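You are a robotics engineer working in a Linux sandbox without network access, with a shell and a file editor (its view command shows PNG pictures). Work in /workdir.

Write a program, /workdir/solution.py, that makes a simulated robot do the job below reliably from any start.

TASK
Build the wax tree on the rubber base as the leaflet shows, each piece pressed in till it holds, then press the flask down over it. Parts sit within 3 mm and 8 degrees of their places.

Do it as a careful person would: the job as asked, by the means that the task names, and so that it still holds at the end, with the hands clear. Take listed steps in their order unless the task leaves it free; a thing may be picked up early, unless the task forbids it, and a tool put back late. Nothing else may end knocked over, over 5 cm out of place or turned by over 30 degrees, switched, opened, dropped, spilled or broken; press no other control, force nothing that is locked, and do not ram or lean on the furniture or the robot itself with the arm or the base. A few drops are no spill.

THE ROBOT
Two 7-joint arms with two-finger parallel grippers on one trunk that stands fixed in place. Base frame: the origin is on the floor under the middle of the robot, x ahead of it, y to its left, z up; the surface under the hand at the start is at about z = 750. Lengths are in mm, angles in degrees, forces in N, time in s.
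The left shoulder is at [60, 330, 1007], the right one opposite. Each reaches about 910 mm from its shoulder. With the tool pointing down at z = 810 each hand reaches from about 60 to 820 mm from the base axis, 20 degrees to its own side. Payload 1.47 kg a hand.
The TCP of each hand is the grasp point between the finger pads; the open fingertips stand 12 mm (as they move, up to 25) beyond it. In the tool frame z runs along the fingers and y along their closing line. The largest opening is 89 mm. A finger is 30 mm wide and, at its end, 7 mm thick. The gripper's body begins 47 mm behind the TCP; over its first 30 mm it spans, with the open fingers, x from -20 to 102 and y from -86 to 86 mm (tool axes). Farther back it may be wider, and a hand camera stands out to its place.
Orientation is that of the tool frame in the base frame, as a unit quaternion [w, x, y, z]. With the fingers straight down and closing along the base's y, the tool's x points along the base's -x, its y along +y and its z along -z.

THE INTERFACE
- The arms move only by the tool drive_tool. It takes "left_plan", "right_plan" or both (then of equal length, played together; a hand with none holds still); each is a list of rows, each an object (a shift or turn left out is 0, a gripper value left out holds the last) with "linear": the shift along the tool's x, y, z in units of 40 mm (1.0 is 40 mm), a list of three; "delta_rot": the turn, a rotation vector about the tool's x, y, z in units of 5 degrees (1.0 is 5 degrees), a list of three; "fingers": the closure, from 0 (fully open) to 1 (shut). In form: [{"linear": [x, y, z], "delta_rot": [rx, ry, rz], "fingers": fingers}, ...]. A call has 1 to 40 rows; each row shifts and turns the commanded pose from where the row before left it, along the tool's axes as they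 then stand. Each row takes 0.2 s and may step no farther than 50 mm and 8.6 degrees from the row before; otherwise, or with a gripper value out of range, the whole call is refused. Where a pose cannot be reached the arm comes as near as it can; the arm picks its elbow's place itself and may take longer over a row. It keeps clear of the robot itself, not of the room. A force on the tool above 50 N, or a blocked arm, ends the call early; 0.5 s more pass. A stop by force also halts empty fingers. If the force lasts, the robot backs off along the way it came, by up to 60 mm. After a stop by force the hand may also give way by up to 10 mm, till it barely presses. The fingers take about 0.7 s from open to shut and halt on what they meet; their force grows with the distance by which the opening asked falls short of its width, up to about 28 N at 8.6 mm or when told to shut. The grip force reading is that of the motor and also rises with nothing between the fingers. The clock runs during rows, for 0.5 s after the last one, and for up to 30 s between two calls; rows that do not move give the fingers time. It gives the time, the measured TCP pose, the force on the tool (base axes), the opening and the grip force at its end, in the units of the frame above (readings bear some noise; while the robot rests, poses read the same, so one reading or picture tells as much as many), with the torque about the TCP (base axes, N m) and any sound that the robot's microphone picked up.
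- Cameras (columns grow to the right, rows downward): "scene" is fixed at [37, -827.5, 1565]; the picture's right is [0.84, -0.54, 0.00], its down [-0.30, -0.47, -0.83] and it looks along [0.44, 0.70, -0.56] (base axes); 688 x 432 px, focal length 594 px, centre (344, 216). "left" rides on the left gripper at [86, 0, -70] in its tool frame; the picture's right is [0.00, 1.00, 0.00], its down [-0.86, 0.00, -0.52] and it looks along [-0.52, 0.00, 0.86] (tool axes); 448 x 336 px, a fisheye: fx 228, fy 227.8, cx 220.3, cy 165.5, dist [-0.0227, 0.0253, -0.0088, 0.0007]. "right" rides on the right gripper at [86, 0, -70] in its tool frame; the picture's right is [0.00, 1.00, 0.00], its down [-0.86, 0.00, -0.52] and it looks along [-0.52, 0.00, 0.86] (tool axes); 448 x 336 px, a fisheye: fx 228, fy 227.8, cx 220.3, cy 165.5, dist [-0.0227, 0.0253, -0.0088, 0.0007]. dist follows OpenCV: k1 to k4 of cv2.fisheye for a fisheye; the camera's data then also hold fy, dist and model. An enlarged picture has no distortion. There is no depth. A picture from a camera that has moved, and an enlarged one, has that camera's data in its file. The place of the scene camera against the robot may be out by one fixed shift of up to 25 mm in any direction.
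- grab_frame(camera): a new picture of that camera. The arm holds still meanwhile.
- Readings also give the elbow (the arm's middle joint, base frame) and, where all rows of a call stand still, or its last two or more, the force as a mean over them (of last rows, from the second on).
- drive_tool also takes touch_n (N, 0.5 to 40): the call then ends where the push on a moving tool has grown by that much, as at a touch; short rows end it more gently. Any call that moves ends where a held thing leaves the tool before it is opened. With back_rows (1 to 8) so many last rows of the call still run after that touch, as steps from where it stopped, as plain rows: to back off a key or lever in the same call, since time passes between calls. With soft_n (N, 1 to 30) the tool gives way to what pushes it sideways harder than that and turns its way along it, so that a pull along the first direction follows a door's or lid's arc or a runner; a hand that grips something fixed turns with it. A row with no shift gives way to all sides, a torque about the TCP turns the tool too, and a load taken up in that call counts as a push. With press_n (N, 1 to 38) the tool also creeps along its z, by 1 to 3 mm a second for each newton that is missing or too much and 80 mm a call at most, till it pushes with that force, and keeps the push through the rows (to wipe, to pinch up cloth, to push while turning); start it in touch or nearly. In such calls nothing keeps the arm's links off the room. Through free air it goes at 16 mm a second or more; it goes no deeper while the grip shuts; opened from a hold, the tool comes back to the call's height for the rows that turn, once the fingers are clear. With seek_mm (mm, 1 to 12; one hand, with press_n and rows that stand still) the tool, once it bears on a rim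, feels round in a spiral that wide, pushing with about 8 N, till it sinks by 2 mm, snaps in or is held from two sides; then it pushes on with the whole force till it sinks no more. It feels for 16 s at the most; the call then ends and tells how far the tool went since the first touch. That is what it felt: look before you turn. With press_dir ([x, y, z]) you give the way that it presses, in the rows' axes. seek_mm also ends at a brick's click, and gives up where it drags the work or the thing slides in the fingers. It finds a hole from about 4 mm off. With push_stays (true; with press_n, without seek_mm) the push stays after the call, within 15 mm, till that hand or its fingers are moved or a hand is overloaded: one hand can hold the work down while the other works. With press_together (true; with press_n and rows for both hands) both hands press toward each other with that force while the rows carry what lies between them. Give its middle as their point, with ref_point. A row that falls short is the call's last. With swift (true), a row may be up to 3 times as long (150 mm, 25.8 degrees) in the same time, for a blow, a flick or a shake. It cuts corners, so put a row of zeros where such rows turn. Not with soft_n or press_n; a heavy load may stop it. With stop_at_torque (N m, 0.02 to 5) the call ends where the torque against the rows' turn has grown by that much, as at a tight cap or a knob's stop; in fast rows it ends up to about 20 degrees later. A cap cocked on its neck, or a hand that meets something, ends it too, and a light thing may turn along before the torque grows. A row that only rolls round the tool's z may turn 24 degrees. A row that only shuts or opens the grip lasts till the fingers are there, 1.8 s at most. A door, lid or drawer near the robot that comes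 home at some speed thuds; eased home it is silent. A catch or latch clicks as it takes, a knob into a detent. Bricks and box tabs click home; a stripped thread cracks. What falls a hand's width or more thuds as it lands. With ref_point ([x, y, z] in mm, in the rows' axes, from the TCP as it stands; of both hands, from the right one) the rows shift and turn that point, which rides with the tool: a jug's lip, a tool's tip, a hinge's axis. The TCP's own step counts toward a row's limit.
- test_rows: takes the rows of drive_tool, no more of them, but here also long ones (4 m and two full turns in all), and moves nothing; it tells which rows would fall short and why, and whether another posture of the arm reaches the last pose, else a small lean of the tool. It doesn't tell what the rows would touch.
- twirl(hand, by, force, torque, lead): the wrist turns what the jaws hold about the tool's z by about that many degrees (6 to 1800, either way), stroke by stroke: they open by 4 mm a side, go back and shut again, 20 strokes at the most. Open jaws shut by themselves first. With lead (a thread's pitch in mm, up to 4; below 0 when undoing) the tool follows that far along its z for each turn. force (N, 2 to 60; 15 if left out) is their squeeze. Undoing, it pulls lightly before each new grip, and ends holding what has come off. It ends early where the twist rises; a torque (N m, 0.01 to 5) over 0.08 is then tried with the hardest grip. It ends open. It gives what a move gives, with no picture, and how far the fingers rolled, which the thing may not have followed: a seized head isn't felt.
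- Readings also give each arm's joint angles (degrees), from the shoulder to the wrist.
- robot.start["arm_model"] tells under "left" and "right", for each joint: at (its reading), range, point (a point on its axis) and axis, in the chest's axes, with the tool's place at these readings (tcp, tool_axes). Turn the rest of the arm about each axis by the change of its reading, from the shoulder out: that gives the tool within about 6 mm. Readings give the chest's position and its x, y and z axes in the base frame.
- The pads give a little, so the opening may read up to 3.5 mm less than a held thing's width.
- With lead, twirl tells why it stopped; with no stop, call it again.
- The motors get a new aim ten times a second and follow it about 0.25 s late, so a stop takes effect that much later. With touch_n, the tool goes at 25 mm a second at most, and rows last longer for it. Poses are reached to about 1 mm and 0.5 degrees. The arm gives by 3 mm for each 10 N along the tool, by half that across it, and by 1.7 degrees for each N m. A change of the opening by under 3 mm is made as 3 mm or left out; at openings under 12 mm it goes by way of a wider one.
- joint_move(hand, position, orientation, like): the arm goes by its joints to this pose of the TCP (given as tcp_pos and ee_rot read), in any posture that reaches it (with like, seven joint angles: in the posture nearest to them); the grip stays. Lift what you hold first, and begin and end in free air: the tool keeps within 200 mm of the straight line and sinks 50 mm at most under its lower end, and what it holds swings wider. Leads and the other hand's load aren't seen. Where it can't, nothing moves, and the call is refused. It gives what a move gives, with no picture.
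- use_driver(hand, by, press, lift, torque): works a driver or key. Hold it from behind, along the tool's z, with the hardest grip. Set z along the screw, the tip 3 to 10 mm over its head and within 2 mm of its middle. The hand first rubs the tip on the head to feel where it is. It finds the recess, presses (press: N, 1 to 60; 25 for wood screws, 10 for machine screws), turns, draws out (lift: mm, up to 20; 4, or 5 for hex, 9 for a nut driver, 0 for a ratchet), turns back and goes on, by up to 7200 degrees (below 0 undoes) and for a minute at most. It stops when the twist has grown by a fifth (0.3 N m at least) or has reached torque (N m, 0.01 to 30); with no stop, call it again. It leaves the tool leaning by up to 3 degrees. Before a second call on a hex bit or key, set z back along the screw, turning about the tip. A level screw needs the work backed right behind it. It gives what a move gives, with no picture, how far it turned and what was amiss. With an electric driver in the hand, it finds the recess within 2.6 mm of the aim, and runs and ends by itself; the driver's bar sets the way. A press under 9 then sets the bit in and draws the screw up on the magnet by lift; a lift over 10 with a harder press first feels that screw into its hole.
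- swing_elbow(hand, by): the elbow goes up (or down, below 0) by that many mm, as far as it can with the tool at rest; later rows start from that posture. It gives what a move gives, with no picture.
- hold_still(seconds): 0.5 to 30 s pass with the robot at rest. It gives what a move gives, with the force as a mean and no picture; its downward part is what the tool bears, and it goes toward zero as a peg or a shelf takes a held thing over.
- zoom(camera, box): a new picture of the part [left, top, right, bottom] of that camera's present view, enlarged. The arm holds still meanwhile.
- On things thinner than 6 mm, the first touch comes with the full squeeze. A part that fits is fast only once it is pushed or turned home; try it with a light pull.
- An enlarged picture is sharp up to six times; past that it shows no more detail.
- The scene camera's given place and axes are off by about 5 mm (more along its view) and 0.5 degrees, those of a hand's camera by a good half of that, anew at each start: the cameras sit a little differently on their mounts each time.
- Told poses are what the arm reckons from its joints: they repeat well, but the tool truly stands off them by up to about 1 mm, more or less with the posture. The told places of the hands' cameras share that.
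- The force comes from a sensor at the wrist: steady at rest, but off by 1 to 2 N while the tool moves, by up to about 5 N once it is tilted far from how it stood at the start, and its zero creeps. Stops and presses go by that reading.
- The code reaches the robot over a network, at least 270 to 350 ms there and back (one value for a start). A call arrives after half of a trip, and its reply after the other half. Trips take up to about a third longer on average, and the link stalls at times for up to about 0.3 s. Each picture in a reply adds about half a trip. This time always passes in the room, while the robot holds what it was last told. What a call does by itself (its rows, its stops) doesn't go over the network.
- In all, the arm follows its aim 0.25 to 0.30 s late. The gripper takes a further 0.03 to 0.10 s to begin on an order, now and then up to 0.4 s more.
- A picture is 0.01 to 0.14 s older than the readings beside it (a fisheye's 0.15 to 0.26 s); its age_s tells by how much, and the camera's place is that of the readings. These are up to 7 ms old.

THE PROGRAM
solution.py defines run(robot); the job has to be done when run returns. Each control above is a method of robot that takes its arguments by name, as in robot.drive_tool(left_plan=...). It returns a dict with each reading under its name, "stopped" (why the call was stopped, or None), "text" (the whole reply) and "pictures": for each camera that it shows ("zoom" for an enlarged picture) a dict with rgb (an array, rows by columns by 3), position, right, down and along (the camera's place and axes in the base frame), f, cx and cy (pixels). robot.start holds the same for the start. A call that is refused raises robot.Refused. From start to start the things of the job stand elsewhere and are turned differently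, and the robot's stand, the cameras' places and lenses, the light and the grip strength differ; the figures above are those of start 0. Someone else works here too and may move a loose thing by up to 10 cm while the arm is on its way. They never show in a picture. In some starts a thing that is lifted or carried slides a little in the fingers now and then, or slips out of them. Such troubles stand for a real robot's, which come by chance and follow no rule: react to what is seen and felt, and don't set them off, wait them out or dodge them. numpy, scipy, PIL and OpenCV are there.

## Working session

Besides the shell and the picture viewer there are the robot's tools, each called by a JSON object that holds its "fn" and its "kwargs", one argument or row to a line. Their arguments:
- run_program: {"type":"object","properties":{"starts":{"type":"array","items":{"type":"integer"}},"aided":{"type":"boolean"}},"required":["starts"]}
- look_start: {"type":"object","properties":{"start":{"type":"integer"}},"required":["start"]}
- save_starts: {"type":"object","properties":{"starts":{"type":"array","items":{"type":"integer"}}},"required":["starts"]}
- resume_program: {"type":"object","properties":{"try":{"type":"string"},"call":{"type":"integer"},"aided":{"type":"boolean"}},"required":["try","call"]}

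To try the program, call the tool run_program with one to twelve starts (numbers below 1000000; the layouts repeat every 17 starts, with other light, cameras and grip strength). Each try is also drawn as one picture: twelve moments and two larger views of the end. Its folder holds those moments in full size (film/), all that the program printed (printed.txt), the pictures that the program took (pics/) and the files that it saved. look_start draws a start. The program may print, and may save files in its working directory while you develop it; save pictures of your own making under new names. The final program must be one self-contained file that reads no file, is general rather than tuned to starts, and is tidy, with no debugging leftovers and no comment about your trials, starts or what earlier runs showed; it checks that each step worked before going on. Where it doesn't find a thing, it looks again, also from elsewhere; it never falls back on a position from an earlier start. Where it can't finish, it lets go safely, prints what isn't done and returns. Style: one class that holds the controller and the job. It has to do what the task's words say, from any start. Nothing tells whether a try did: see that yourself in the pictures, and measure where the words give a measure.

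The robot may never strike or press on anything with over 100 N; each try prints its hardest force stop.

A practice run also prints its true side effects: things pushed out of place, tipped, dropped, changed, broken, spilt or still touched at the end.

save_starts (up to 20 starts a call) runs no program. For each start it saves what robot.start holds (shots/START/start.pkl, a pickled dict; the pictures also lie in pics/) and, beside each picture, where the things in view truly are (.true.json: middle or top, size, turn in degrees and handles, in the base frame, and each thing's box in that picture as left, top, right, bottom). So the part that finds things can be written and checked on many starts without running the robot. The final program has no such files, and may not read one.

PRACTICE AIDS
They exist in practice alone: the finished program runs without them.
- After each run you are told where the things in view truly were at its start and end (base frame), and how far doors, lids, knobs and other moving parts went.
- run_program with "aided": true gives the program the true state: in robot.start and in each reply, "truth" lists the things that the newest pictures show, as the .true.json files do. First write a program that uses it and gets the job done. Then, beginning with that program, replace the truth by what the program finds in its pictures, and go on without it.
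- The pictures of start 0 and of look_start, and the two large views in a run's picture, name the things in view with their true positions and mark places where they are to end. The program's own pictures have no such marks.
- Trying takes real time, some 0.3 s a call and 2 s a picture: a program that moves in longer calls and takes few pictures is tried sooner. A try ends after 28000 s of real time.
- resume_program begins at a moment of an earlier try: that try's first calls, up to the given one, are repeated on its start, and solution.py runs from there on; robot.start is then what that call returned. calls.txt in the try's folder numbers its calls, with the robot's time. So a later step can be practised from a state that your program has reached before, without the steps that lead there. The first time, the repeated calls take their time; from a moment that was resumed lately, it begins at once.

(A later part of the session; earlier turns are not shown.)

```bash
cd /workdir && cat src/c_vision.py src/c_vision2.py
```

```text
# ---------------------------------------------------------------- pictures

# Shares of red and blue in a colour, once the table is balanced to grey.
HUES = {'grey': (0.333, 0.333), 'wood': (0.415, 0.24), 'yellow': (0.50, 0.125), 'red': (0.58, 0.20),
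        'green': (0.25, 0.26), 'blue': (0.20, 0.51), 'pink': (0.44, 0.32)}
# For edges, where sheen makes a colour pale: its angle about grey, the half width of that, and the least strength.
TINTS = {'red': (-20, 19, 0.06), 'pink': (-7, 22, 0.05), 'yellow': (-53, 14, 0.18), 'green': (-139, 45, 0.045), 'blue': (127, 45, 0.07)}
COLOURS = [None, 'black', *HUES]


def make_view(picture, pose, balance):
    """An enlarged picture with its true camera pose, as hue and brightness."""
    rgb = cv2.GaussianBlur(picture['rgb'].astype(np.float32), (0, 0), 0.8) * np.float32(balance)
    total = rgb.sum(axis=2) + 24
    return Record(pose=pose, f=picture['f'], centre=np.array([picture['cx'], picture['cy']]) - 0.5,
                  hue=(rgb[..., ::2] + 8) / total[..., None], light=rgb.mean(axis=2),
                  size=rgb.shape[:2], screens=[], doubt=0.0, likeness={}, rgb=picture['rgb'])


def likeness(view, colour):
    """For each pixel how much it is of that colour, from 0 to 1."""
    if colour not in view.likeness:
        if colour == 'black':
            share = 0.5 + 4 * (0.5 - view.light / np.percentile(view.light, 85))
            share = np.minimum(share, 2 * likeness(view, 'grey') + 0.2)
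        else:
            own, share = np.float32(HUES[colour]), 1
            for other in (np.float32(hue) for name, hue in HUES.items() if name != colour):
                way = (own - other) / np.sum((own - other) ** 2)
                share = np.minimum(share, 2 * (view.hue @ way - other @ way) - 0.5)
        view.likeness[colour] = np.clip(share, 0, 1).astype(np.float32)
    return view.likeness[colour]


def tinted(view, colour, places):
    """How much the picture has a tint of that colour at these places; it falls by about 1 across a clear edge."""
    if colour == 'black':
        return -1.2 * np.log(sample(view.light, places) + 10)
    angle, width, least = TINTS[colour]
    tint = (sample(view.hue, places) - 1 / 3) @ np.array([1, 1j]) * np.exp(-1j * np.radians(angle))
    return np.clip(0.5 + np.minimum((tint.real - least) / 0.05, (width - np.abs(np.angle(tint, deg=True))) / 10), 0, 1)


def project(view, points):
    """Pixel places and depths of points."""
    local = (points - view.pose[:3, 3]) @ view.pose[:3, :3]
    depth = np.maximum(local[..., 2], 1)
    return view.f * local[..., :2] / depth[..., None] + view.centre, depth


def sight(view, pixels):
    """Directions in which pixels are seen."""
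    flat = (np.asarray(pixels, float) - view.centre) / view.f
    return np.concatenate([flat, np.ones_like(flat[..., :1])], axis=-1) @ view.pose[:3, :3].T


def at_height(view, pixels, height):
    """Where the lines of sight through pixels meet a level plane."""
    ray = sight(view, pixels)
    return view.pose[:3, 3] + ray * (height - view.pose[2, 3]) / np.minimum(ray[..., 2:], -1e-3)


def sample(image, pixels, nearest=False):
    places = np.float32(pixels).reshape(len(pixels), -1, 2)
    values = cv2.remap(image, places, None, cv2.INTER_NEAREST if nearest else cv2.INTER_LINEAR,
                       borderMode=cv2.BORDER_REPLICATE)
    return values.reshape(pixels.shape[:-1] + image.shape[2:])


def in_picture(view, pixels, margin=0):
    return np.all((pixels >= margin) & (pixels < np.array(view.size[::-1]) - 1 - margin), axis=-1)


def screened(view, points):
    """Which points are hidden by one of the view's screens: boxes such as the fingers."""
    hidden = np.zeros(len(points), bool)
    for pose, low, high in view.screens:
        eye = apply(inverse(pose), view.pose[:3, 3])
        ray = apply(inverse(pose), points) - eye + 1e-9
        ends = np.stack([(low - eye) / ray, (high - eye) / ray])
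        enter, leave = ends.min(axis=0).max(axis=1), ends.max(axis=0).min(axis=1)
        hidden |= (enter < leave) & (enter < 1) & (leave > 0)
    return hidden


def paint(view, placed):
    """Draws (shape, pose) pairs far to near: a picture of their numbers from 1, and each piece's hull."""
    hulls = []
    for number, (shape, pose) in enumerate(placed):
        pixels, depth = project(view, apply(pose, shape.points))
        pixels = np.float32(np.clip(pixels, -5000, 5000))
        for piece in shape.pieces:
            corners = piece[cv2.convexHull(pixels[piece], returnPoints=False)[:, 0]]
            hulls.append((depth[piece].mean(), number, corners, pixels[corners]))
    numbers = np.zeros(view.size, np.uint8)
    for _, number, _, pixels in sorted(hulls, key=lambda hull: -hull[0]):
        cv2.fillConvexPoly(numbers, np.int32(np.round(pixels * 16)), number + 1, shift=4)
    return numbers, hulls


def outlines(view, placed):
    """For each placed shape the points of its outline that should show, and the outward normals."""
    numbers, hulls = paint(view, placed)
    colours = np.array([0] + [COLOURS.index(shape.colour) for shape, _ in placed])
    found = []
    for number, (shape, pose) in enumerate(placed):
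        own = [hull for hull in hulls if hull[1] == number]
        first = np.concatenate([hull[2] for hull in own])
        second = np.concatenate([np.roll(hull[2], -1) for hull in own])
        start = np.concatenate([hull[3] for hull in own])
        edge = np.concatenate([np.roll(hull[3], -1, axis=0) for hull in own]) - start
        length = np.linalg.norm(edge, axis=1) + 1e-6
        run = np.cumsum(length)
        along = np.arange(1, run[-1], 3.0)
        which = np.searchsorted(run, along)
        part = 1 - ((run[which] - along) / length[which])[:, None]
        pixels = start[which] + part * edge[which]
        normal = (edge[:, ::-1] * [1, -1] / length[:, None])[which]
        keep = np.flatnonzero(in_picture(view, pixels, 5))
        if len(keep):
            probes = pixels[keep, None] + np.array([-1.5, 1.6, 3, 4.5])[:, None] * normal[keep, None]
            probes = sample(numbers, probes, nearest=True)
            keep = keep[(probes[:, 0] == number + 1) & np.all(colours[probes[:, 1:]] != colours[number + 1], axis=1)]
        ends = first[which[keep]], second[which[keep]]
        points = apply(pose, shape.points[ends[0]] * (1 - part[keep]) + shape.points[ends[1]] * part[keep])
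        shown = ~screened(view, points)
        found.append((points[shown], normal[keep][shown]))
    return found


def find_edges(view, colour, pixels, normals, reach):
    """How far along each normal the colour ends, in pixels, and whether it does so within reach."""
    steps = np.arange(-reach - 4, reach + 5)
    places = pixels[:, None] + steps[:, None] * normals[:, None]
    share = tinted(view, colour, places)
    drop = (share[:, 1:-7] + share[:, 2:-6] + share[:, 3:-5] - share[:, 5:-3] - share[:, 6:-2] - share[:, 7:-1]) / 3
    best = np.argmax(drop * (1 - 0.5 * np.abs(steps[4:-4]) / reach), axis=1)
    rows = np.arange(len(best))
    window = places[rows[:, None], best[:, None] + np.arange(1, 8)]
    tone = sample(view.light, window)[..., None] if colour == 'black' else sample(view.hue, window)
    contrast = tone[:, :1] - tone[:, -1:]
    inside = np.sum((tone - tone[:, -1:]) * contrast, axis=2) / (np.sum(contrast ** 2, axis=2) + 1e-9)
    offset = steps[4:-4][best] - 3.5 + np.clip(inside, 0, 1).sum(axis=1)
    return offset, (drop[rows, best] > 0.4) & in_picture(view, window[:, 3], 3)


def body(parts, pose, doubt, axes=np.eye(3)):
    """A rigid group of (shape, pose in the group); doubt is the spread of its pose, in mm and degrees along the axes."""
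    return Record(parts=parts, pose=pose, doubt=np.broadcast_to(np.array(doubt, float), 6), axes=axes, match=0.0, count=0)


def narrowing(reach):
    """Ever smaller reaches for a fit, from about this one on."""
    return [step for step in (12, 8, 5, 3, 2, 1.2, 0.7, 0.5) if step <= max(reach, 1.2)]


def fit(bodies, views, reaches=(3, 2, 1.2, 0.7, 0.5)):
    """Moves the bodies, and the views whose place is in doubt, till the outlines lie on the pictures' edges.

    Each round looks for edges within its reach (mm).  A body's match is the share of its outline that agrees,
    in the view where that is least.
    """
    movers = bodies + views
    believed = [mover.pose for mover in movers]
    doubt = np.concatenate([one.doubt for one in bodies] + [[view.doubt] * 3 + [0] * 3 for view in views]) + 1e-4
    axes = block_diag(*[one.axes for one in bodies for _ in range(2)], np.eye(6 * len(views)))
    trust = axes @ np.diag(doubt ** -2) @ axes.T
    owners = [index for index, one in enumerate(bodies) for _ in one.parts]
    for reach in reaches:
        placed = [(shape, one.pose @ pose) for one in bodies for shape, pose in one.parts]
        slopes, gaps, spans, whose, counts = [np.zeros((0, len(doubt)))], [[]], [[]], [[]], np.zeros((len(bodies), len(views)))
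        for column, view in enumerate(views, len(bodies)):
            for index, (shape, _), (points, normals) in zip(owners, placed, outlines(view, placed)):
                if not len(points) or shape.colour == 'grey':
                    continue
                pixels, depth = project(view, points)
                scale = depth.mean() / view.f
                offset, seen = find_edges(view, shape.colour, pixels, normals, int(np.clip(reach / scale, 3, 40)))
                slant = np.sum(normals * (pixels - view.centre), axis=1) / view.f
                push = np.c_[normals, -slant] @ view.pose[:3, :3].T
                slope = np.zeros((len(points), len(doubt)))
                slope[:, 6 * index:6 * index + 3] = push
                slope[:, 6 * index + 3:6 * index + 6] = np.radians(np.cross(points - bodies[index].pose[:3, 3], push))
                slope[:, 6 * column:6 * column + 3] = -push
                slopes.append(slope[seen])
                gaps.append((offset * depth / view.f)[seen])
                spans.append(np.full(seen.sum(), max(0.25, 1.5 * scale)))
                whose.append(np.full(seen.sum(), index * len(views) + column - len(bodies)))
                counts[index, column - len(bodies)] += len(points)
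        slopes, gaps, spans, whose = map(np.concatenate, (slopes, gaps, spans, whose))
        drift = np.concatenate([difference(then, mover.pose) for then, mover in zip(believed, movers)])
        change = np.zeros(len(doubt))
        for tighten in (0.6, 0.4, 0.25, 0.2):
            weight = (1 + ((gaps - slopes @ change) / np.maximum(spans, tighten * reach)) ** 2) ** -2 / (2 * spans) ** 2
            change = np.linalg.solve((slopes.T * weight) @ slopes + trust, (slopes.T * weight) @ gaps - trust @ drift)
        for mover, step in zip(movers, change.reshape(-1, 6)):
            mover.pose = nudged(mover.pose, step)
    agreeing = np.bincount(np.int32(whose), np.abs(gaps - slopes @ change) < 1.5 * spans, counts.size).reshape(counts.shape)
    for one, agrees, count in zip(bodies, agreeing, counts):
        one.count, one.match = count.sum(), min((agrees / np.maximum(count, 1))[count >= min(count.max(), 15)])
        shape, pose = one.parts[0]
        if shape.colour == 'grey':
            flask = fit_flask(views[0], edge_field(views[0]), one.pose @ pose, one.doubt, one.pose[:3, 3], one.axes)
            one.pose, one.match = flask.pose @ inverse(pose), 2 * flask.match


# ---------------------------------------------------------------- finding things

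# How each kind of thing can lie: its tilt, and the height of what it rests on.
RESTING = {'stem': [(90, 0)], 'signet': [(85, 0)], 'dome': [(82, 0)], 'band': [(0, 5), (88, 0)],
           'red tier': [(0, 0), (0, BOARD_HEIGHT), (-110, 0)], 'yellow tier': [(0, 0), (0, BOARD_HEIGHT), (-114, 0)]}


def pixel_grid(view, spacing=1):
    rows, columns = np.mgrid[:view.size[0]:spacing, :view.size[1]:spacing]
    return np.dstack([columns, rows]) + (spacing - 1) / 2


def screen_off(view, screens):
    """Adds screens to a view, and notes which of its pixels are still free of them."""
    view.screens = view.screens + screens
    spots = at_height(view, pixel_grid(view, 4), TABLE + 10)
    hidden = screened(view, spots.reshape(-1, 3)).reshape(spots.shape[:2])
    view.free = cv2.resize(np.uint8(hidden), view.size[::-1], interpolation=cv2.INTER_NEAREST) == 0


def middle(thing):
    return apply(thing.pose, thing.shape.middle)


def laid(kind, spot, yaw, tilt, support=0):
    """The pose of a thing that rests with its middle over a spot."""
    pose = turn(Z, yaw) @ turn(Y, tilt)
    shape = SHAPES[kind]
    return shift([*(spot - apply(pose, shape.middle))[:2], TABLE + support - apply(pose, shape.points)[:, 2].min()]) @ pose


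def thing_at(kind, pose, doubt):
    showing = sunk(SHAPES[kind], PEG_DEPTH) if kind == 'band' and pose[2, 2] > 0.7 else SHAPES[kind]
    return Record(kind=kind, shape=SHAPES[kind], score=0.0, seat=None, **vars(body([(showing, np.eye(4))], pose, doubt)))


def patches(view, colour):
    """The patches of a colour that have the size of a part, as masks."""
    scale = project(view, at_height(view, np.array(view.size[::-1]) / 2, TABLE))[1] / view.f
    share = likeness(view, colour) * view.free
    coloured = share > {'blue': 0.15, 'yellow': 0.2}.get(colour, 0.4)
    gap = 12 if colour == 'yellow' else 4
    count, labels = cv2.connectedComponents(cv2.dilate(np.uint8(coloured), np.ones((int(gap / scale) + 1,) * 2)))
    masks = (coloured & (labels == label) for label in range(1, count))
    return [mask for mask in masks if 25 < mask.sum() * scale ** 2 < 3000 and share[mask].max() > 0.6
            and mask[2:-2, 2:-2].sum() == mask.sum()]


def recognise(view, colour, patch):
    """The thing of that colour whose silhouette best explains a patch of the picture, with its score."""
    def centre(mask):
        moments = cv2.moments(np.uint8(mask), True)
        return np.array([moments['m10'], moments['m01']]) / max(moments['m00'], 1)

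    def overlap(mask):
        return np.count_nonzero(mask & patch) / np.count_nonzero((mask & view.free) | patch)

    seen, things = centre(patch), []
    for kind, tilt, support in ((kind, *way) for kind in RESTING if SHAPES[kind].colour == colour for way in RESTING[kind]):
        shape, guesses = SHAPES[kind], []
        height = apply(laid(kind, np.zeros(3), 0, tilt, support), shape.middle)[2]
        spot = at_height(view, seen, height)
        for yaw in np.arange(0, 360 if tilt else shape.period, 15):
            pose = laid(kind, spot, yaw, tilt, support)
            mask, slide = paint(view, [(shape, pose)])[0] > 0, 0
            for _ in range(3):
                step = np.int32(np.round(seen - centre(mask & view.free)))
                mask, slide = np.roll(mask, step, axis=(1, 0)), slide + step
            guesses.append((overlap(mask), shift(at_height(view, seen + slide, height) - spot) @ pose))
        lean = 15 if 'tier' in kind else 4
        for share, pose in sorted(guesses, key=lambda guess: -guess[0])[:3]:
            thing = thing_at(kind, pose, (5, 5, lean / 3, lean, lean, 15))
            if share > 0.2:
                fit([thing], [view], (5, 4, 3, 2, 1.2))
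                thing.score = overlap(paint(view, [(shape, thing.pose)])[0] > 0) * (0.5 + 0.5 * thing.match)
            things.append(thing)
    return max(things, key=lambda thing: thing.score)


def edge_field(view):
    """For each pixel how much darker it is than its surroundings, and its edge's strength along a doubled angle."""
    tone = np.dstack([np.log(view.light + 20), 4 * view.hue])
    across, down = (cv2.Sobel(tone, cv2.CV_32F, *order, scale=1 / 8) for order in ((1, 0), (0, 1)))
    strength = (across ** 2 + down ** 2).sum(axis=2) + 0.02 ** 2
    dark = np.clip(cv2.GaussianBlur(tone[..., 0], (0, 0), view.f / 40) - tone[..., 0], -0.1, 0.3) / 0.2
    field = np.dstack([dark, (across ** 2 - down ** 2).sum(axis=2) / strength, 2 * (across * down).sum(axis=2) / strength])
    return np.float32(field * view.free[..., None])


def flask_scores(view, field, poses):
    """How well each pose of the flask fits: by the edges along its rims and sides, and by its rows of holes."""
    eye = np.einsum('nij,ni->nj', poses[:, :3, :3], view.pose[:3, 3] - poses[:, :3, 3])
    bearing = np.arctan2(eye[:, 1], eye[:, 0])[:, None]
    spread = np.arccos(FLASK_RADIUS / np.maximum(np.hypot(eye[:, 0], eye[:, 1]), FLASK_RADIUS))[:, None]

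    def pixels(angle, height):
        local = np.stack(np.broadcast_arrays(FLASK_RADIUS * np.cos(angle), FLASK_RADIUS * np.sin(angle), height), axis=-1)
        return project(view, local @ poses[:, :3, :3].transpose(0, 2, 1) + poses[:, None, :3, 3])[0]

    def values(places):
        return sample(field, places) * in_picture(view, places)[..., None]

    def edge(line):
        way = np.diff(line, axis=1) @ np.array([1, 1j])
        return -np.mean(values((line[:, 1:] + line[:, :-1]) / 2)[..., 1:] @ np.array([1, -1j]) * np.exp(2j * np.angle(way)), axis=1).real

    near = bearing + spread * np.linspace(-0.95, 0.95, 30)
    far = bearing + np.pi + (np.pi - spread) * np.linspace(-0.95, 0.95, 40)
    facing = sum(edge(pixels(bearing + side * spread, np.linspace(0, FLASK_LENGTH, 25))) for side in (1, -1))
    inside = 0
    for end, band, opens in ((0, FLASK_BAND, eye[:, 2] < 0), (FLASK_LENGTH, FLASK_LENGTH - FLASK_BAND, eye[:, 2] > FLASK_LENGTH)):
        facing += edge(pixels(near, end)) + 0.5 * edge(pixels(near, band))
        inside += opens * edge(pixels(far, end))
    round_about = bearing + 0.7 * spread * np.linspace(-1, 1, 30)
    dark = sum(values(pixels(round_about, FLASK_LENGTH / 2 + row * FLASK_HOLE_PITCH))[..., 0] for row in range(-2, 3))
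    holes = np.abs(np.mean((dark - dark.mean(axis=1, keepdims=True)) * np.exp(1j * FLASK_HOLES * round_about), axis=1))
    return (np.minimum(spread[:, 0], 1) * facing + inside) / 5, holes / 2


def fit_flask(view, field, pose, doubt, pivot=None, axes=np.eye(3)):
    """Narrows a cloud of poses, spread by doubt about a pivot or the flask's middle, down to the one that fits best."""
    doubt = np.add(doubt, 1e-4)
    random, mean, spread = np.random.default_rng(0), np.zeros(6), np.diag(doubt ** 2)
    centre = apply(pose, SHAPES['flask'].middle)
    pivot, scale = centre if pivot is None else pivot, project(view, centre)[1] / view.f
    for _ in range(9):
        changes = random.multivariate_normal(mean, spread, 300)
        spins = Rotation.from_rotvec(changes[:, 3:] @ axes.T, degrees=True).as_matrix()
        poses = np.tile(pose, (len(changes), 1, 1))
        poses[:, :3, :3], poses[:, :3, 3] = spins @ pose[:3, :3], pivot + changes[:, :3] @ axes.T + spins @ (pose[:3, 3] - pivot)
        blurred = cv2.GaussianBlur(field, (0, 0), np.clip(0.15 * np.sqrt(np.trace(spread)) / scale, 1, 6))
        edges, holes = flask_scores(view, blurred, poses)
        best = np.argsort(0.002 * np.sum((changes / doubt) ** 2, axis=1) - edges - holes)[:25]
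        spread, mean = np.cov(changes[best].T) + 0.1 * spread, changes[best].mean(axis=0)
    flask = thing_at('flask', poses[best[0]], doubt)
    flask.match, flask.score = edges[best[0]], np.sqrt(max(edges[best[0]] * holes[best[0]], 0))
    return flask


def find_flask(view):
    """The flask, lying or standing, where grey specks lie thickest in the picture."""
    field = edge_field(view)
    scale = (view.pose[2, 3] - TABLE - 70) / view.f
    smooth = cv2.GaussianBlur(field[..., 0], (0, 0), 2.5 / scale)
    bends = [cv2.Sobel(smooth, cv2.CV_32F, *order) for order in ((2, 0), (0, 2), (1, 1))]
    specks = np.maximum(-(bends[0] + bends[1]) - np.hypot(bends[0] - bends[1], 2 * bends[2]), 0)
    specks = cv2.GaussianBlur(specks * cv2.erode(likeness(view, 'grey'), np.ones((5, 5))), (0, 0), 25 / scale)
    spot = at_height(view, np.unravel_index(specks.argmax(), specks.shape)[::-1], TABLE + 70)
    spot += 25 * unit(spot - view.pose[:3, 3])
    flasks = [fit_flask(view, field, laid('flask', spot, yaw, 90), (10, 10, 0, 0, 0, 10)) for yaw in range(0, 180, 30)]
    flasks.append(fit_flask(view, field, laid('flask', spot, 0, 0), (20, 20, 0, 0, 0, 0)))
    best = max(flasks, key=lambda flask: flask.score)
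    flasks = [fit_flask(view, field, best.pose @ shift(row * FLASK_HOLE_PITCH * Z), best.doubt / 3)
              for row in ((-1, 0, 1) if best.pose[2, 2] < 0.5 else (0,))]
    return max(flasks, key=lambda flask: flask.score)


def brightness_steps(views, spots, way):
    """How much brighter the table plane looks just beyond each spot than just before it."""
    total, count = 0, 0
    for view in views:
        before, beyond = (project(view, spots + reach * way)[0] for reach in (-4, 5))
        shown = np.prod([in_picture(view, pixels) * sample(np.float32(view.free), pixels) for pixels in (before, beyond)], axis=0)
        total += shown * np.clip(np.log((sample(view.light, beyond) + 5) / (sample(view.light, before) + 5)), -0.3, 0.3)
        count += shown
    return total / np.maximum(count, 1)


def find_leaflet(views):
    """The pose of the middle of the leaflet's lower edge, x pointing into it; None where it doesn't show."""
    best, found = 0.08, None
    depths, sides = np.arange(520, 1000, 3.0), np.arange(-500, 800, 5.0)
    for yaw in range(-30, 31, 2):
        spots = apply(turn(Z, yaw), np.dstack(np.broadcast_arrays(depths[:, None], sides, TABLE)))
        steps = cv2.blur(np.float32(brightness_steps(views, spots, turn(Z, yaw)[:3, 0])), (int(LEAFLET_WIDTH / 5), 1),
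                         borderType=cv2.BORDER_CONSTANT)
        if steps.max() > best:
            best, found = steps.max(), shift(spots.reshape(-1, 3)[steps.argmax()]) @ turn(Z, yaw)
    return found


def find_wall(views):
    """The y of the table's left edge, where the wall stands, or of as much of the table as shows."""
    sides = np.arange(440, 640, 2.0)
    spots = np.dstack(np.broadcast_arrays(np.arange(500, 880, 5.0), sides[:, None], TABLE))
    steps = np.percentile(brightness_steps(views, spots, Y), 25, axis=1)
    return sides[steps.argmax()] - 4 if steps.max() > 0.08 else sides[-1]


MAP_CELL = 3.0
MAP = np.dstack(np.broadcast_arrays(np.arange(200, 950, MAP_CELL)[:, None], np.arange(-450, 680, MAP_CELL), TABLE + BOARD_HEIGHT))


def find_base(view):
    """The base, where a black disc of its size shows best on the table."""
    pixels = project(view, MAP)[0]
    shown = in_picture(view, pixels) * sample(np.float32(view.free), pixels)
    black = shown * sample(likeness(view, 'black'), pixels)
    radius = MAP_CELL * np.hypot(*np.mgrid[-24:25, -24:25])
    inside, around = (np.float32(zone / zone.sum()) for zone in (radius < 50, (radius > 58) & (radius < 72)))
    disc = cv2.filter2D(black, -1, inside) - cv2.filter2D(black + 0.7 * (1 - shown), -1, around)
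    base = thing_at('base', shift(MAP.reshape(-1, 3)[disc.argmax()] - BOARD_HEIGHT * Z), (5, 5, 0.3, 0.1, 0.1, 0))
    fit([base], [view], (8, 5, 3, 2, 1.2))
    base.score = disc.max() * base.match
    return base


def wood_in(view):
    """For each cell of the map how much a board shows there, and whether the cell is in view."""
    top, foot = project(view, MAP)[0], project(view, MAP - BOARD_HEIGHT * Z)[0]
    shown = in_picture(view, top) * in_picture(view, foot) * sample(np.float32(view.free), top) > 0.9
    return shown * np.minimum(sample(likeness(view, 'wood'), top), sample(likeness(view, 'wood'), foot)), shown


def board_cells(wood):
    """The cells of the map that the boards cover, filled in where things stand on them."""
    solid_wood = cv2.morphologyEx(np.uint8(wood > 0.35), cv2.MORPH_OPEN, np.ones((5, 5)))
    cells = np.zeros(wood.shape, np.uint8)
    for contour in cv2.findContours(solid_wood, cv2.RETR_EXTERNAL, cv2.CHAIN_APPROX_SIMPLE)[0]:
        if cv2.contourArea(contour) * MAP_CELL ** 2 > 1500:
            cv2.fillConvexPoly(cells, cv2.convexHull(contour), 1)
    return cells > 0
```

```bash
cd /workdir && cat src/d_arm.py src/d_grasp.py
```

```text
# ---------------------------------------------------------------- gripper and arm

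FULL_OPENING = 88.8
# The fingers go to smaller openings than this by way of a wider one.
LEAST_OPENING = 12.5
FINGER_HALF_WIDTH = 16.0
FINGER_CORNER = 4.0
CAMERA = frame(np.c_[Y, unit([-0.8558, 0, -0.5174]), unit([-0.5174, 0, 0.8558])], (86.2, 0, -70))
HAND_BALLS = np.array([(0, 0, -260, 65), (0, 0, -190, 65), (0, 0, -120, 65), (88, 0, -85, 42),
                       (0, 45, -45, 40), (0, -45, -45, 40), (0, 40, 0, 25), (0, -40, 0, 25)])


def fingertip(opening):
    """How far the fingertips stand beyond the TCP; they swing on 55 mm links."""
    return np.sqrt(55 ** 2 - (opening / 2 - 8.93) ** 2) - 30.04


def finger_shape(opening):
    """The two fingers' ends as a hand camera sees them."""
    tip, pieces = fingertip(opening), []
    for half, corner, short, inner, outer in ((15, 4, 0.7, 0.25, 1), (17.2, 4, 1.2, 1, 6.4), (9.4, 9.4, 7.2, 6.4, 13.4)):
        rim = [(half - corner + corner * np.cos(a), tip - short - corner + corner * np.sin(a))
               for a in np.linspace(0, np.pi / 2, 5)] + [(half, tip - 36)]
        slab = np.array([(side * x, opening / 2 + y, z) for side in (1, -1) for x, z in rim for y in (inner, outer)])
        pieces += [slab, slab * [1, -1, 1]]
    return solid('black', pieces, skin=np.zeros((0, 3)))


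def gripper_boxes(opening):
    """Boxes (low, high) round the +y half of the hand, the finger first; the bulky ones have room to spare."""
    tip, gap = fingertip(opening), opening / 2
    return np.array([
        [(-13, gap, tip - 48), (13, gap + 6.5, tip)],
        [(-16, gap, tip - 48), (16, gap + 6.5, tip - 2)],
        [(-6, gap, tip - 48), (6, gap + 13, tip - 6.5)],
        [(-9.5, gap, tip - 48), (9.5, gap + 13, tip - 10)],
        [(-20, gap, -55), (20, gap + 24, tip - 34)],
        [(-14, 0, -85), (14, gap + 52, -18)],
        [(-28, 0, -100), (30, 56, -42)],
        [(-66, 0, -135), (0, 26, -66)],
        [(-46, 0, -160), (46, 54, -80)],
        [(62, 0, -112), (116, 26, -52)],
        [(0, 0, -160), (95, 14, -90)],
        [(-58, 0, -305), (58, 58, -145)]], float)


def hand_screens(tool, opening, count=None):
    """The first so many of the hand's boxes, from the fingers back, as screens that hide what lies behind them."""
    boxes = gripper_boxes(opening)[:count]
    boxes[5, 0, 1], boxes[6, 1] = opening / 2, (20, 90, -47)
    boxes += 0.7 * np.array([(-1, 0, -1), (1, 1, 1)])
    return [(tool, np.minimum(*box * side), np.maximum(*box * side)) for box in boxes for side in ([1, 1, 1], [1, -1, 1])]


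def clearance(tools, opening, points, most=15.0):
    """For each tool pose the least distance from the hand to the points; below zero where they meet."""
    boxes = gripper_boxes(opening)
    middles, halves = np.float32(boxes.mean(axis=1)), np.float32(boxes[:, 1] - boxes[:, 0]) / 2
    points = np.float32(points)
    least = np.full(len(tools), most)
    for index, tool in enumerate(np.float32(tools)):
        local = (points - tool[:3, 3]) @ tool[:3, :3]
        local[:, 1] = np.abs(local[:, 1])
        near = (local[:, 2] < 25 + most) & (local[:, 1] < opening / 2 + 60 + most) & (np.abs(local[:, 0] - 25) < 91 + most)
        if near.any():
            beyond = np.abs(local[near, None] - middles) - halves
            distance = np.linalg.norm(np.maximum(beyond, 0), axis=2) + np.minimum(beyond.max(axis=2), 0)
            least[index] = min(most, distance.min())
    return least


def hand_corners(tools, opening, first=0):
    """The corners of the hand's boxes, from the given box on, for each tool pose."""
    corners = np.vstack([box_corners((low[0], -high[1], low[2]), high) for low, high in gripper_boxes(opening)[first:]])
    return corners @ tools[:, :3, :3].transpose(0, 2, 1) + tools[:, None, :3, 3]


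def finger_bottom(tool, opening):
    """The height of the lowest point of the fingers, whose corners are rounded."""
    up = tool[2, :3]
    return (tool[2, 3] - (FINGER_HALF_WIDTH - FINGER_CORNER) * abs(up[0]) - (opening / 2 + 6) * abs(up[1])
            + (fingertip(opening) - FINGER_CORNER) * up[2] - FINGER_CORNER * np.hypot(up[0], up[2]))


def grip_pose(spot, closing, pointing, opening, depth, across=0.0):
    """The tool pose that has the spot between the pads: so deep behind the tips, so far off their middle."""
    pointing = unit(pointing - closing * (pointing @ closing))
    side = np.cross(closing, pointing)
    return frame(np.c_[side, closing, pointing], spot - across * side - (fingertip(opening) - depth) * pointing)


def gaze_pose(eye, azimuth, elevation):
    """The tool pose that puts the hand's camera at a place, upright and looking down by the elevation."""
    return shift(eye) @ turn(Z, azimuth) @ turn(Y, elevation) @ frame(np.c_[-Y, -Z, X]) @ inverse(CAMERA)


def read_arm(start, side):
    model = start['arm_model'][side]
    chest = frame(np.array(start['chest axes']).T, start['chest position'])
    axes = np.array(model['axis']) @ chest[:3, :3].T
    limits = np.array(model['range']) + [20, -20]
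    limits[1], limits[3] = (-100, 100), (28, 172)
    return Record(zero=np.array(model['at']), limits=limits, points=apply(chest, model['point']),
                  axes=axes / np.linalg.norm(axes, axis=1)[:, None],
                  tool=chest @ frame(Rotation.from_matrix(np.array(model['tool_axes']).T).as_matrix(), model['tcp']))


def arm_chain(arm, joints):
    """For rows of joint angles: a point on each joint's axis, the axes, and the tool's pose."""
    count = len(joints)
    rotation, origin = np.tile(np.eye(3), (count, 1, 1)), np.zeros((count, 3))
    points, axes = np.zeros((2, count, 7, 3))
    for k, angle in enumerate(np.radians(joints - arm.zero).T):
        points[:, k], axes[:, k] = rotation @ arm.points[k] + origin, rotation @ arm.axes[k]
        cross = np.cross(np.eye(3), arm.axes[k])
        rotation = rotation @ (np.eye(3) + np.sin(angle)[:, None, None] * cross
                               + (1 - np.cos(angle))[:, None, None] * (cross @ cross))
        origin = points[:, k] - rotation @ arm.points[k]
    tools = np.tile(np.eye(4), (count, 1, 1))
    tools[:, :3, :3], tools[:, :3, 3] = rotation @ arm.tool[:3, :3], rotation @ arm.tool[:3, 3] + origin
    return points, axes, tools


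def arm_balls(arm, joints):
    """For rows of joint angles the middles of balls that enclose the arm and its hand, and their radii."""
    points, _, tools = arm_chain(arm, joints)
    links = [np.linspace(points[:, start], points[:, end], 5, axis=1) for start, end in ((1, 3), (3, 4))]
    hand = HAND_BALLS[:, :3] @ tools[:, :3, :3].transpose(0, 2, 1) + tools[:, None, :3, 3]
    return np.concatenate([*links, hand], axis=1), np.r_[[75] * 10, HAND_BALLS[:, 3]]


def solve_arm(arm, tools, seeds, rounds=30):
    """Joint angles near the seeds for each tool pose, and whether they reach it.  The last joint may overrun."""
    joints = np.array(seeds, float)
    freedom = np.array([1, 1, 0.3, 1, 1, 1])
    for _ in range(rounds):
        points, axes, now = arm_chain(arm, joints)
        miss = np.c_[tools[:, :3, 3] - now[:, :3, 3], 250 * (tools[:, :3, 2] - now[:, :3, 2])]
        slope = np.concatenate([np.cross(axes, now[:, None, :3, 3] - points),
                                250 * np.cross(axes, now[:, None, :3, 2])], axis=2)[:, :6] * freedom[:, None]
        step = np.linalg.solve(slope @ slope.transpose(0, 2, 1) + 100 * np.eye(6), slope @ miss[..., None])[..., 0]
        step = np.degrees(step) * freedom
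        joints[:, :6] += step * np.minimum(1, 20 / (np.abs(step).max(axis=1, keepdims=True) + 1e-9))
        joints[:, :6] = np.clip(joints[:, :6], *arm.limits[:6].T)
    _, axes, now = arm_chain(arm, joints)
    have, want = now[:, :3, 0], tools[:, :3, 0]
    joints[:, 6] += np.degrees(np.arctan2(np.sum(np.cross(have, want) * axes[:, 6], axis=1), np.sum(have * want, axis=1)))
    return joints, np.linalg.norm(miss, axis=1) < 2


def ease(arm, joints, wall):
    """How comfortable postures are: about the degrees left to the nearest limit, less for a low or far-out elbow."""
    points = arm_chain(arm, joints)[0]
    margin = np.minimum(joints - arm.limits[:, 0], arm.limits[:, 1] - joints).min(axis=1)
    elbow, wrist = points[:, 3], points[:, 5]
    room = np.min([elbow[:, 2] - 1050, wrist[:, 2] - TABLE - 95, wall - 135 - elbow[:, 1], wall - 95 - wrist[:, 1],
                   np.linalg.norm((wrist - points[:, 0])[:, :2], axis=1) - 150], axis=0)
    return np.minimum(np.minimum(margin, room / 2), 25) - 0.02 * (np.abs(joints[:, 2]) + np.abs(joints[:, 4]))


def postures(arm, tools, wall):
    """The most comfortable elbow-up posture for each tool pose, and its ease (far below zero if out of reach)."""
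    toward = tools[:, :3, 3] - 200 * tools[:, :3, 2] - arm.points[0]
    bearing = np.sign(arm.axes[0, 2]) * np.degrees(np.arctan2(toward[:, 1], toward[:, 0]))
    starts = np.array([(-0.6 * swivel, 10, swivel, 110, roll, 40, 0) for swivel in (-45, 0, 45) for roll in (-70, 0, 70)])
    seeds = starts + bearing[:, None, None] * np.eye(7)[0]
    joints, reached = solve_arm(arm, np.repeat(tools, len(starts), axis=0), seeds.reshape(-1, 7))
    joints[:, 6] = wrapped(joints[:, 6])
    comfort = np.where(reached, ease(arm, joints, wall), -1000).reshape(len(tools), -1)
    return joints.reshape(len(tools), -1, 7)[np.arange(len(tools)), comfort.argmax(axis=1)], comfort.max(axis=1)


# ---------------------------------------------------------------- grasps

RINGS = ('band', 'signet', 'dome')
# The thickness by which a standing ring is held, and the heights on it that the fingertips may have.
FACES = {'band': (5.4, (21, 24, 27)), 'signet': (9.9, (25, 28)), 'dome': (12.0, (24, 27))}


def lowest(thing):
    return apply(thing.pose, thing.shape.points)[:, 2].min()


def stands(thing):
    return abs(thing.pose[2, 2]) > 0.7


def release_opening(width):
    return max(width + 4, LEAST_OPENING)


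def room_merit(room):
    return 3 * np.sqrt(np.clip(room, 0, 4))


def grasp_record(tool, spot, width, merit, spare=7.0, rests=False):
    """A grasp: the fingers come with so much to spare, and rest on what the thing lies on or not."""
    return Record(tool=tool, spot=spot, width=width, opening=max(width + spare, LEAST_OPENING), merit=merit, rests=rests)


def low_grasps(thing, height, width, rolls, pitches, offsets, spare=7.0):
    """Grasps of a lying thing at a height on its axis, with the fingertips beside it on the table.

    At no roll the camera is over the thing's upper end; a pitch above zero takes the camera down.
    """
    found, floor, spot = [], lowest(thing), apply(thing.pose, height * Z)
    for roll, pitch in itertools.product(rolls, pitches):
        forward = apply(turn(Z, roll), unit(thing.pose[:3, 2] * [1, 1, 0]))
        pointing = -np.cos(np.radians(pitch)) * Z - np.sin(np.radians(pitch)) * forward
        for across in offsets:
            tool = grip_pose(spot, np.cross(forward, Z), pointing, width, 0, across)
            depth = (floor + 0.3 - finger_bottom(tool, width)) / pointing[2]
            if depth > min(2, width / 3):
                merit = min(depth, 4) - 0.015 * across ** 2 - 0.04 * abs(wrapped(roll, 180)) - 0.03 * abs(pitch)
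                found.append(grasp_record(tool @ shift(depth * Z), spot, width, merit, spare, rests=True))
    return found


def top_grasps(thing, width, heights, yaws, pitches, offsets=(0,), spare=6.0):
    """Grasps of a standing thing from above, with the fingertips at one of these heights on it."""
    found = []
    for yaw, height, pitch, across in itertools.product(yaws, heights, pitches, offsets):
        axes = thing.pose @ shift((height + 6) * Z) @ turn(Z, yaw) @ turn(Y, pitch)
        tool = grip_pose(axes[:3, 3], axes[:3, 1], -axes[:3, 2], width, 6, across)
        merit = 5 - 0.1 * abs(pitch) - 0.2 * (height - heights[0]) - 0.03 * across ** 2
        found.append(grasp_record(tool, axes[:3, 3], width, merit, spare))
    return found


def flask_grasps(thing):
    """Grasps of the flask's wall at either end: one finger inside, one outside."""
    found = []
    for end, yaw in itertools.product(thing.pose @ FLASK_ENDS, range(0, 360, 15)):
        place = end @ turn(Z, yaw) @ shift((FLASK_RADIUS - 1.8, 0, 10))
        for side, pitch in itertools.product((1, -1), (0, -15, 15, -30, 30)):
            tool = grip_pose(place[:3, 3], side * place[:3, 0], (place @ turn(X, pitch))[:3, 2], 4, 12)
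            found.append(grasp_record(tool, place[:3, 3], 4, 4 - 0.1 * abs(pitch) + 2 * max(place[2, 0], abs(place[2, 2])), spare=16))
    return found


def grasps(thing):
    """The ways to take a thing so that it can be set upright."""
    if thing.kind == 'flask':
        return flask_grasps(thing)
    if thing.kind in RINGS:
        if stands(thing):
            return top_grasps(thing, *FACES[thing.kind], (90, -90), (0, -15, 15, 30), (0, -4, 4, -8, 8))
        rolls = (0, -45, 45) if thing.kind == 'band' else (0, -12, 12, -24, 24)
        return low_grasps(thing, RING_CENTRE, 2 * RING_RADIUS, rolls, (0, 6, 12, 20), (0, -4, 4, -7, 7, 10))
    if stands(thing):
        return top_grasps(thing, 12.7, (19, 22) if thing.kind == 'stem' else (22, 27), range(0, 360, 12), (0, 15, 30), spare=10)
    return low_grasps(thing, 25 if thing.kind == 'stem' else 30, 12.6, (0,), (10, 20, 24, 28, 32), (0, 5, 7, 9))


def rough_grasps(thing):
    """More ways to take a thing, good enough to move it to a better place."""
    if stands(thing):
        return top_grasps(thing, 20, (20,), (0, 180), (0, 15, 30, 45), (0, -6, 6)) if thing.kind in RINGS else []
    pitches, offsets = (0, 15, -12, -24, -36), (0, -6, 6, -9, 9, -11)
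    if thing.kind in RINGS:
        return low_grasps(thing, RING_CENTRE, 2 * RING_RADIUS, range(0, 360, 45 if thing.kind == 'band' else 15), pitches, offsets)
    return low_grasps(thing, 23 if thing.kind == 'stem' else 30, 12.6, (0, 180, -15, 15, 165, 195), pitches, offsets, spare=12)


def peg_grasps(thing):
    """Grasps of a lying ring by its peg, to get it out of a tight place."""
    if stands(thing) or thing.kind not in RINGS:
        return []
    return low_grasps(thing, 6, 3.5, (0, 180), (0, -10, 10), (-10, 10), spare=9)
```

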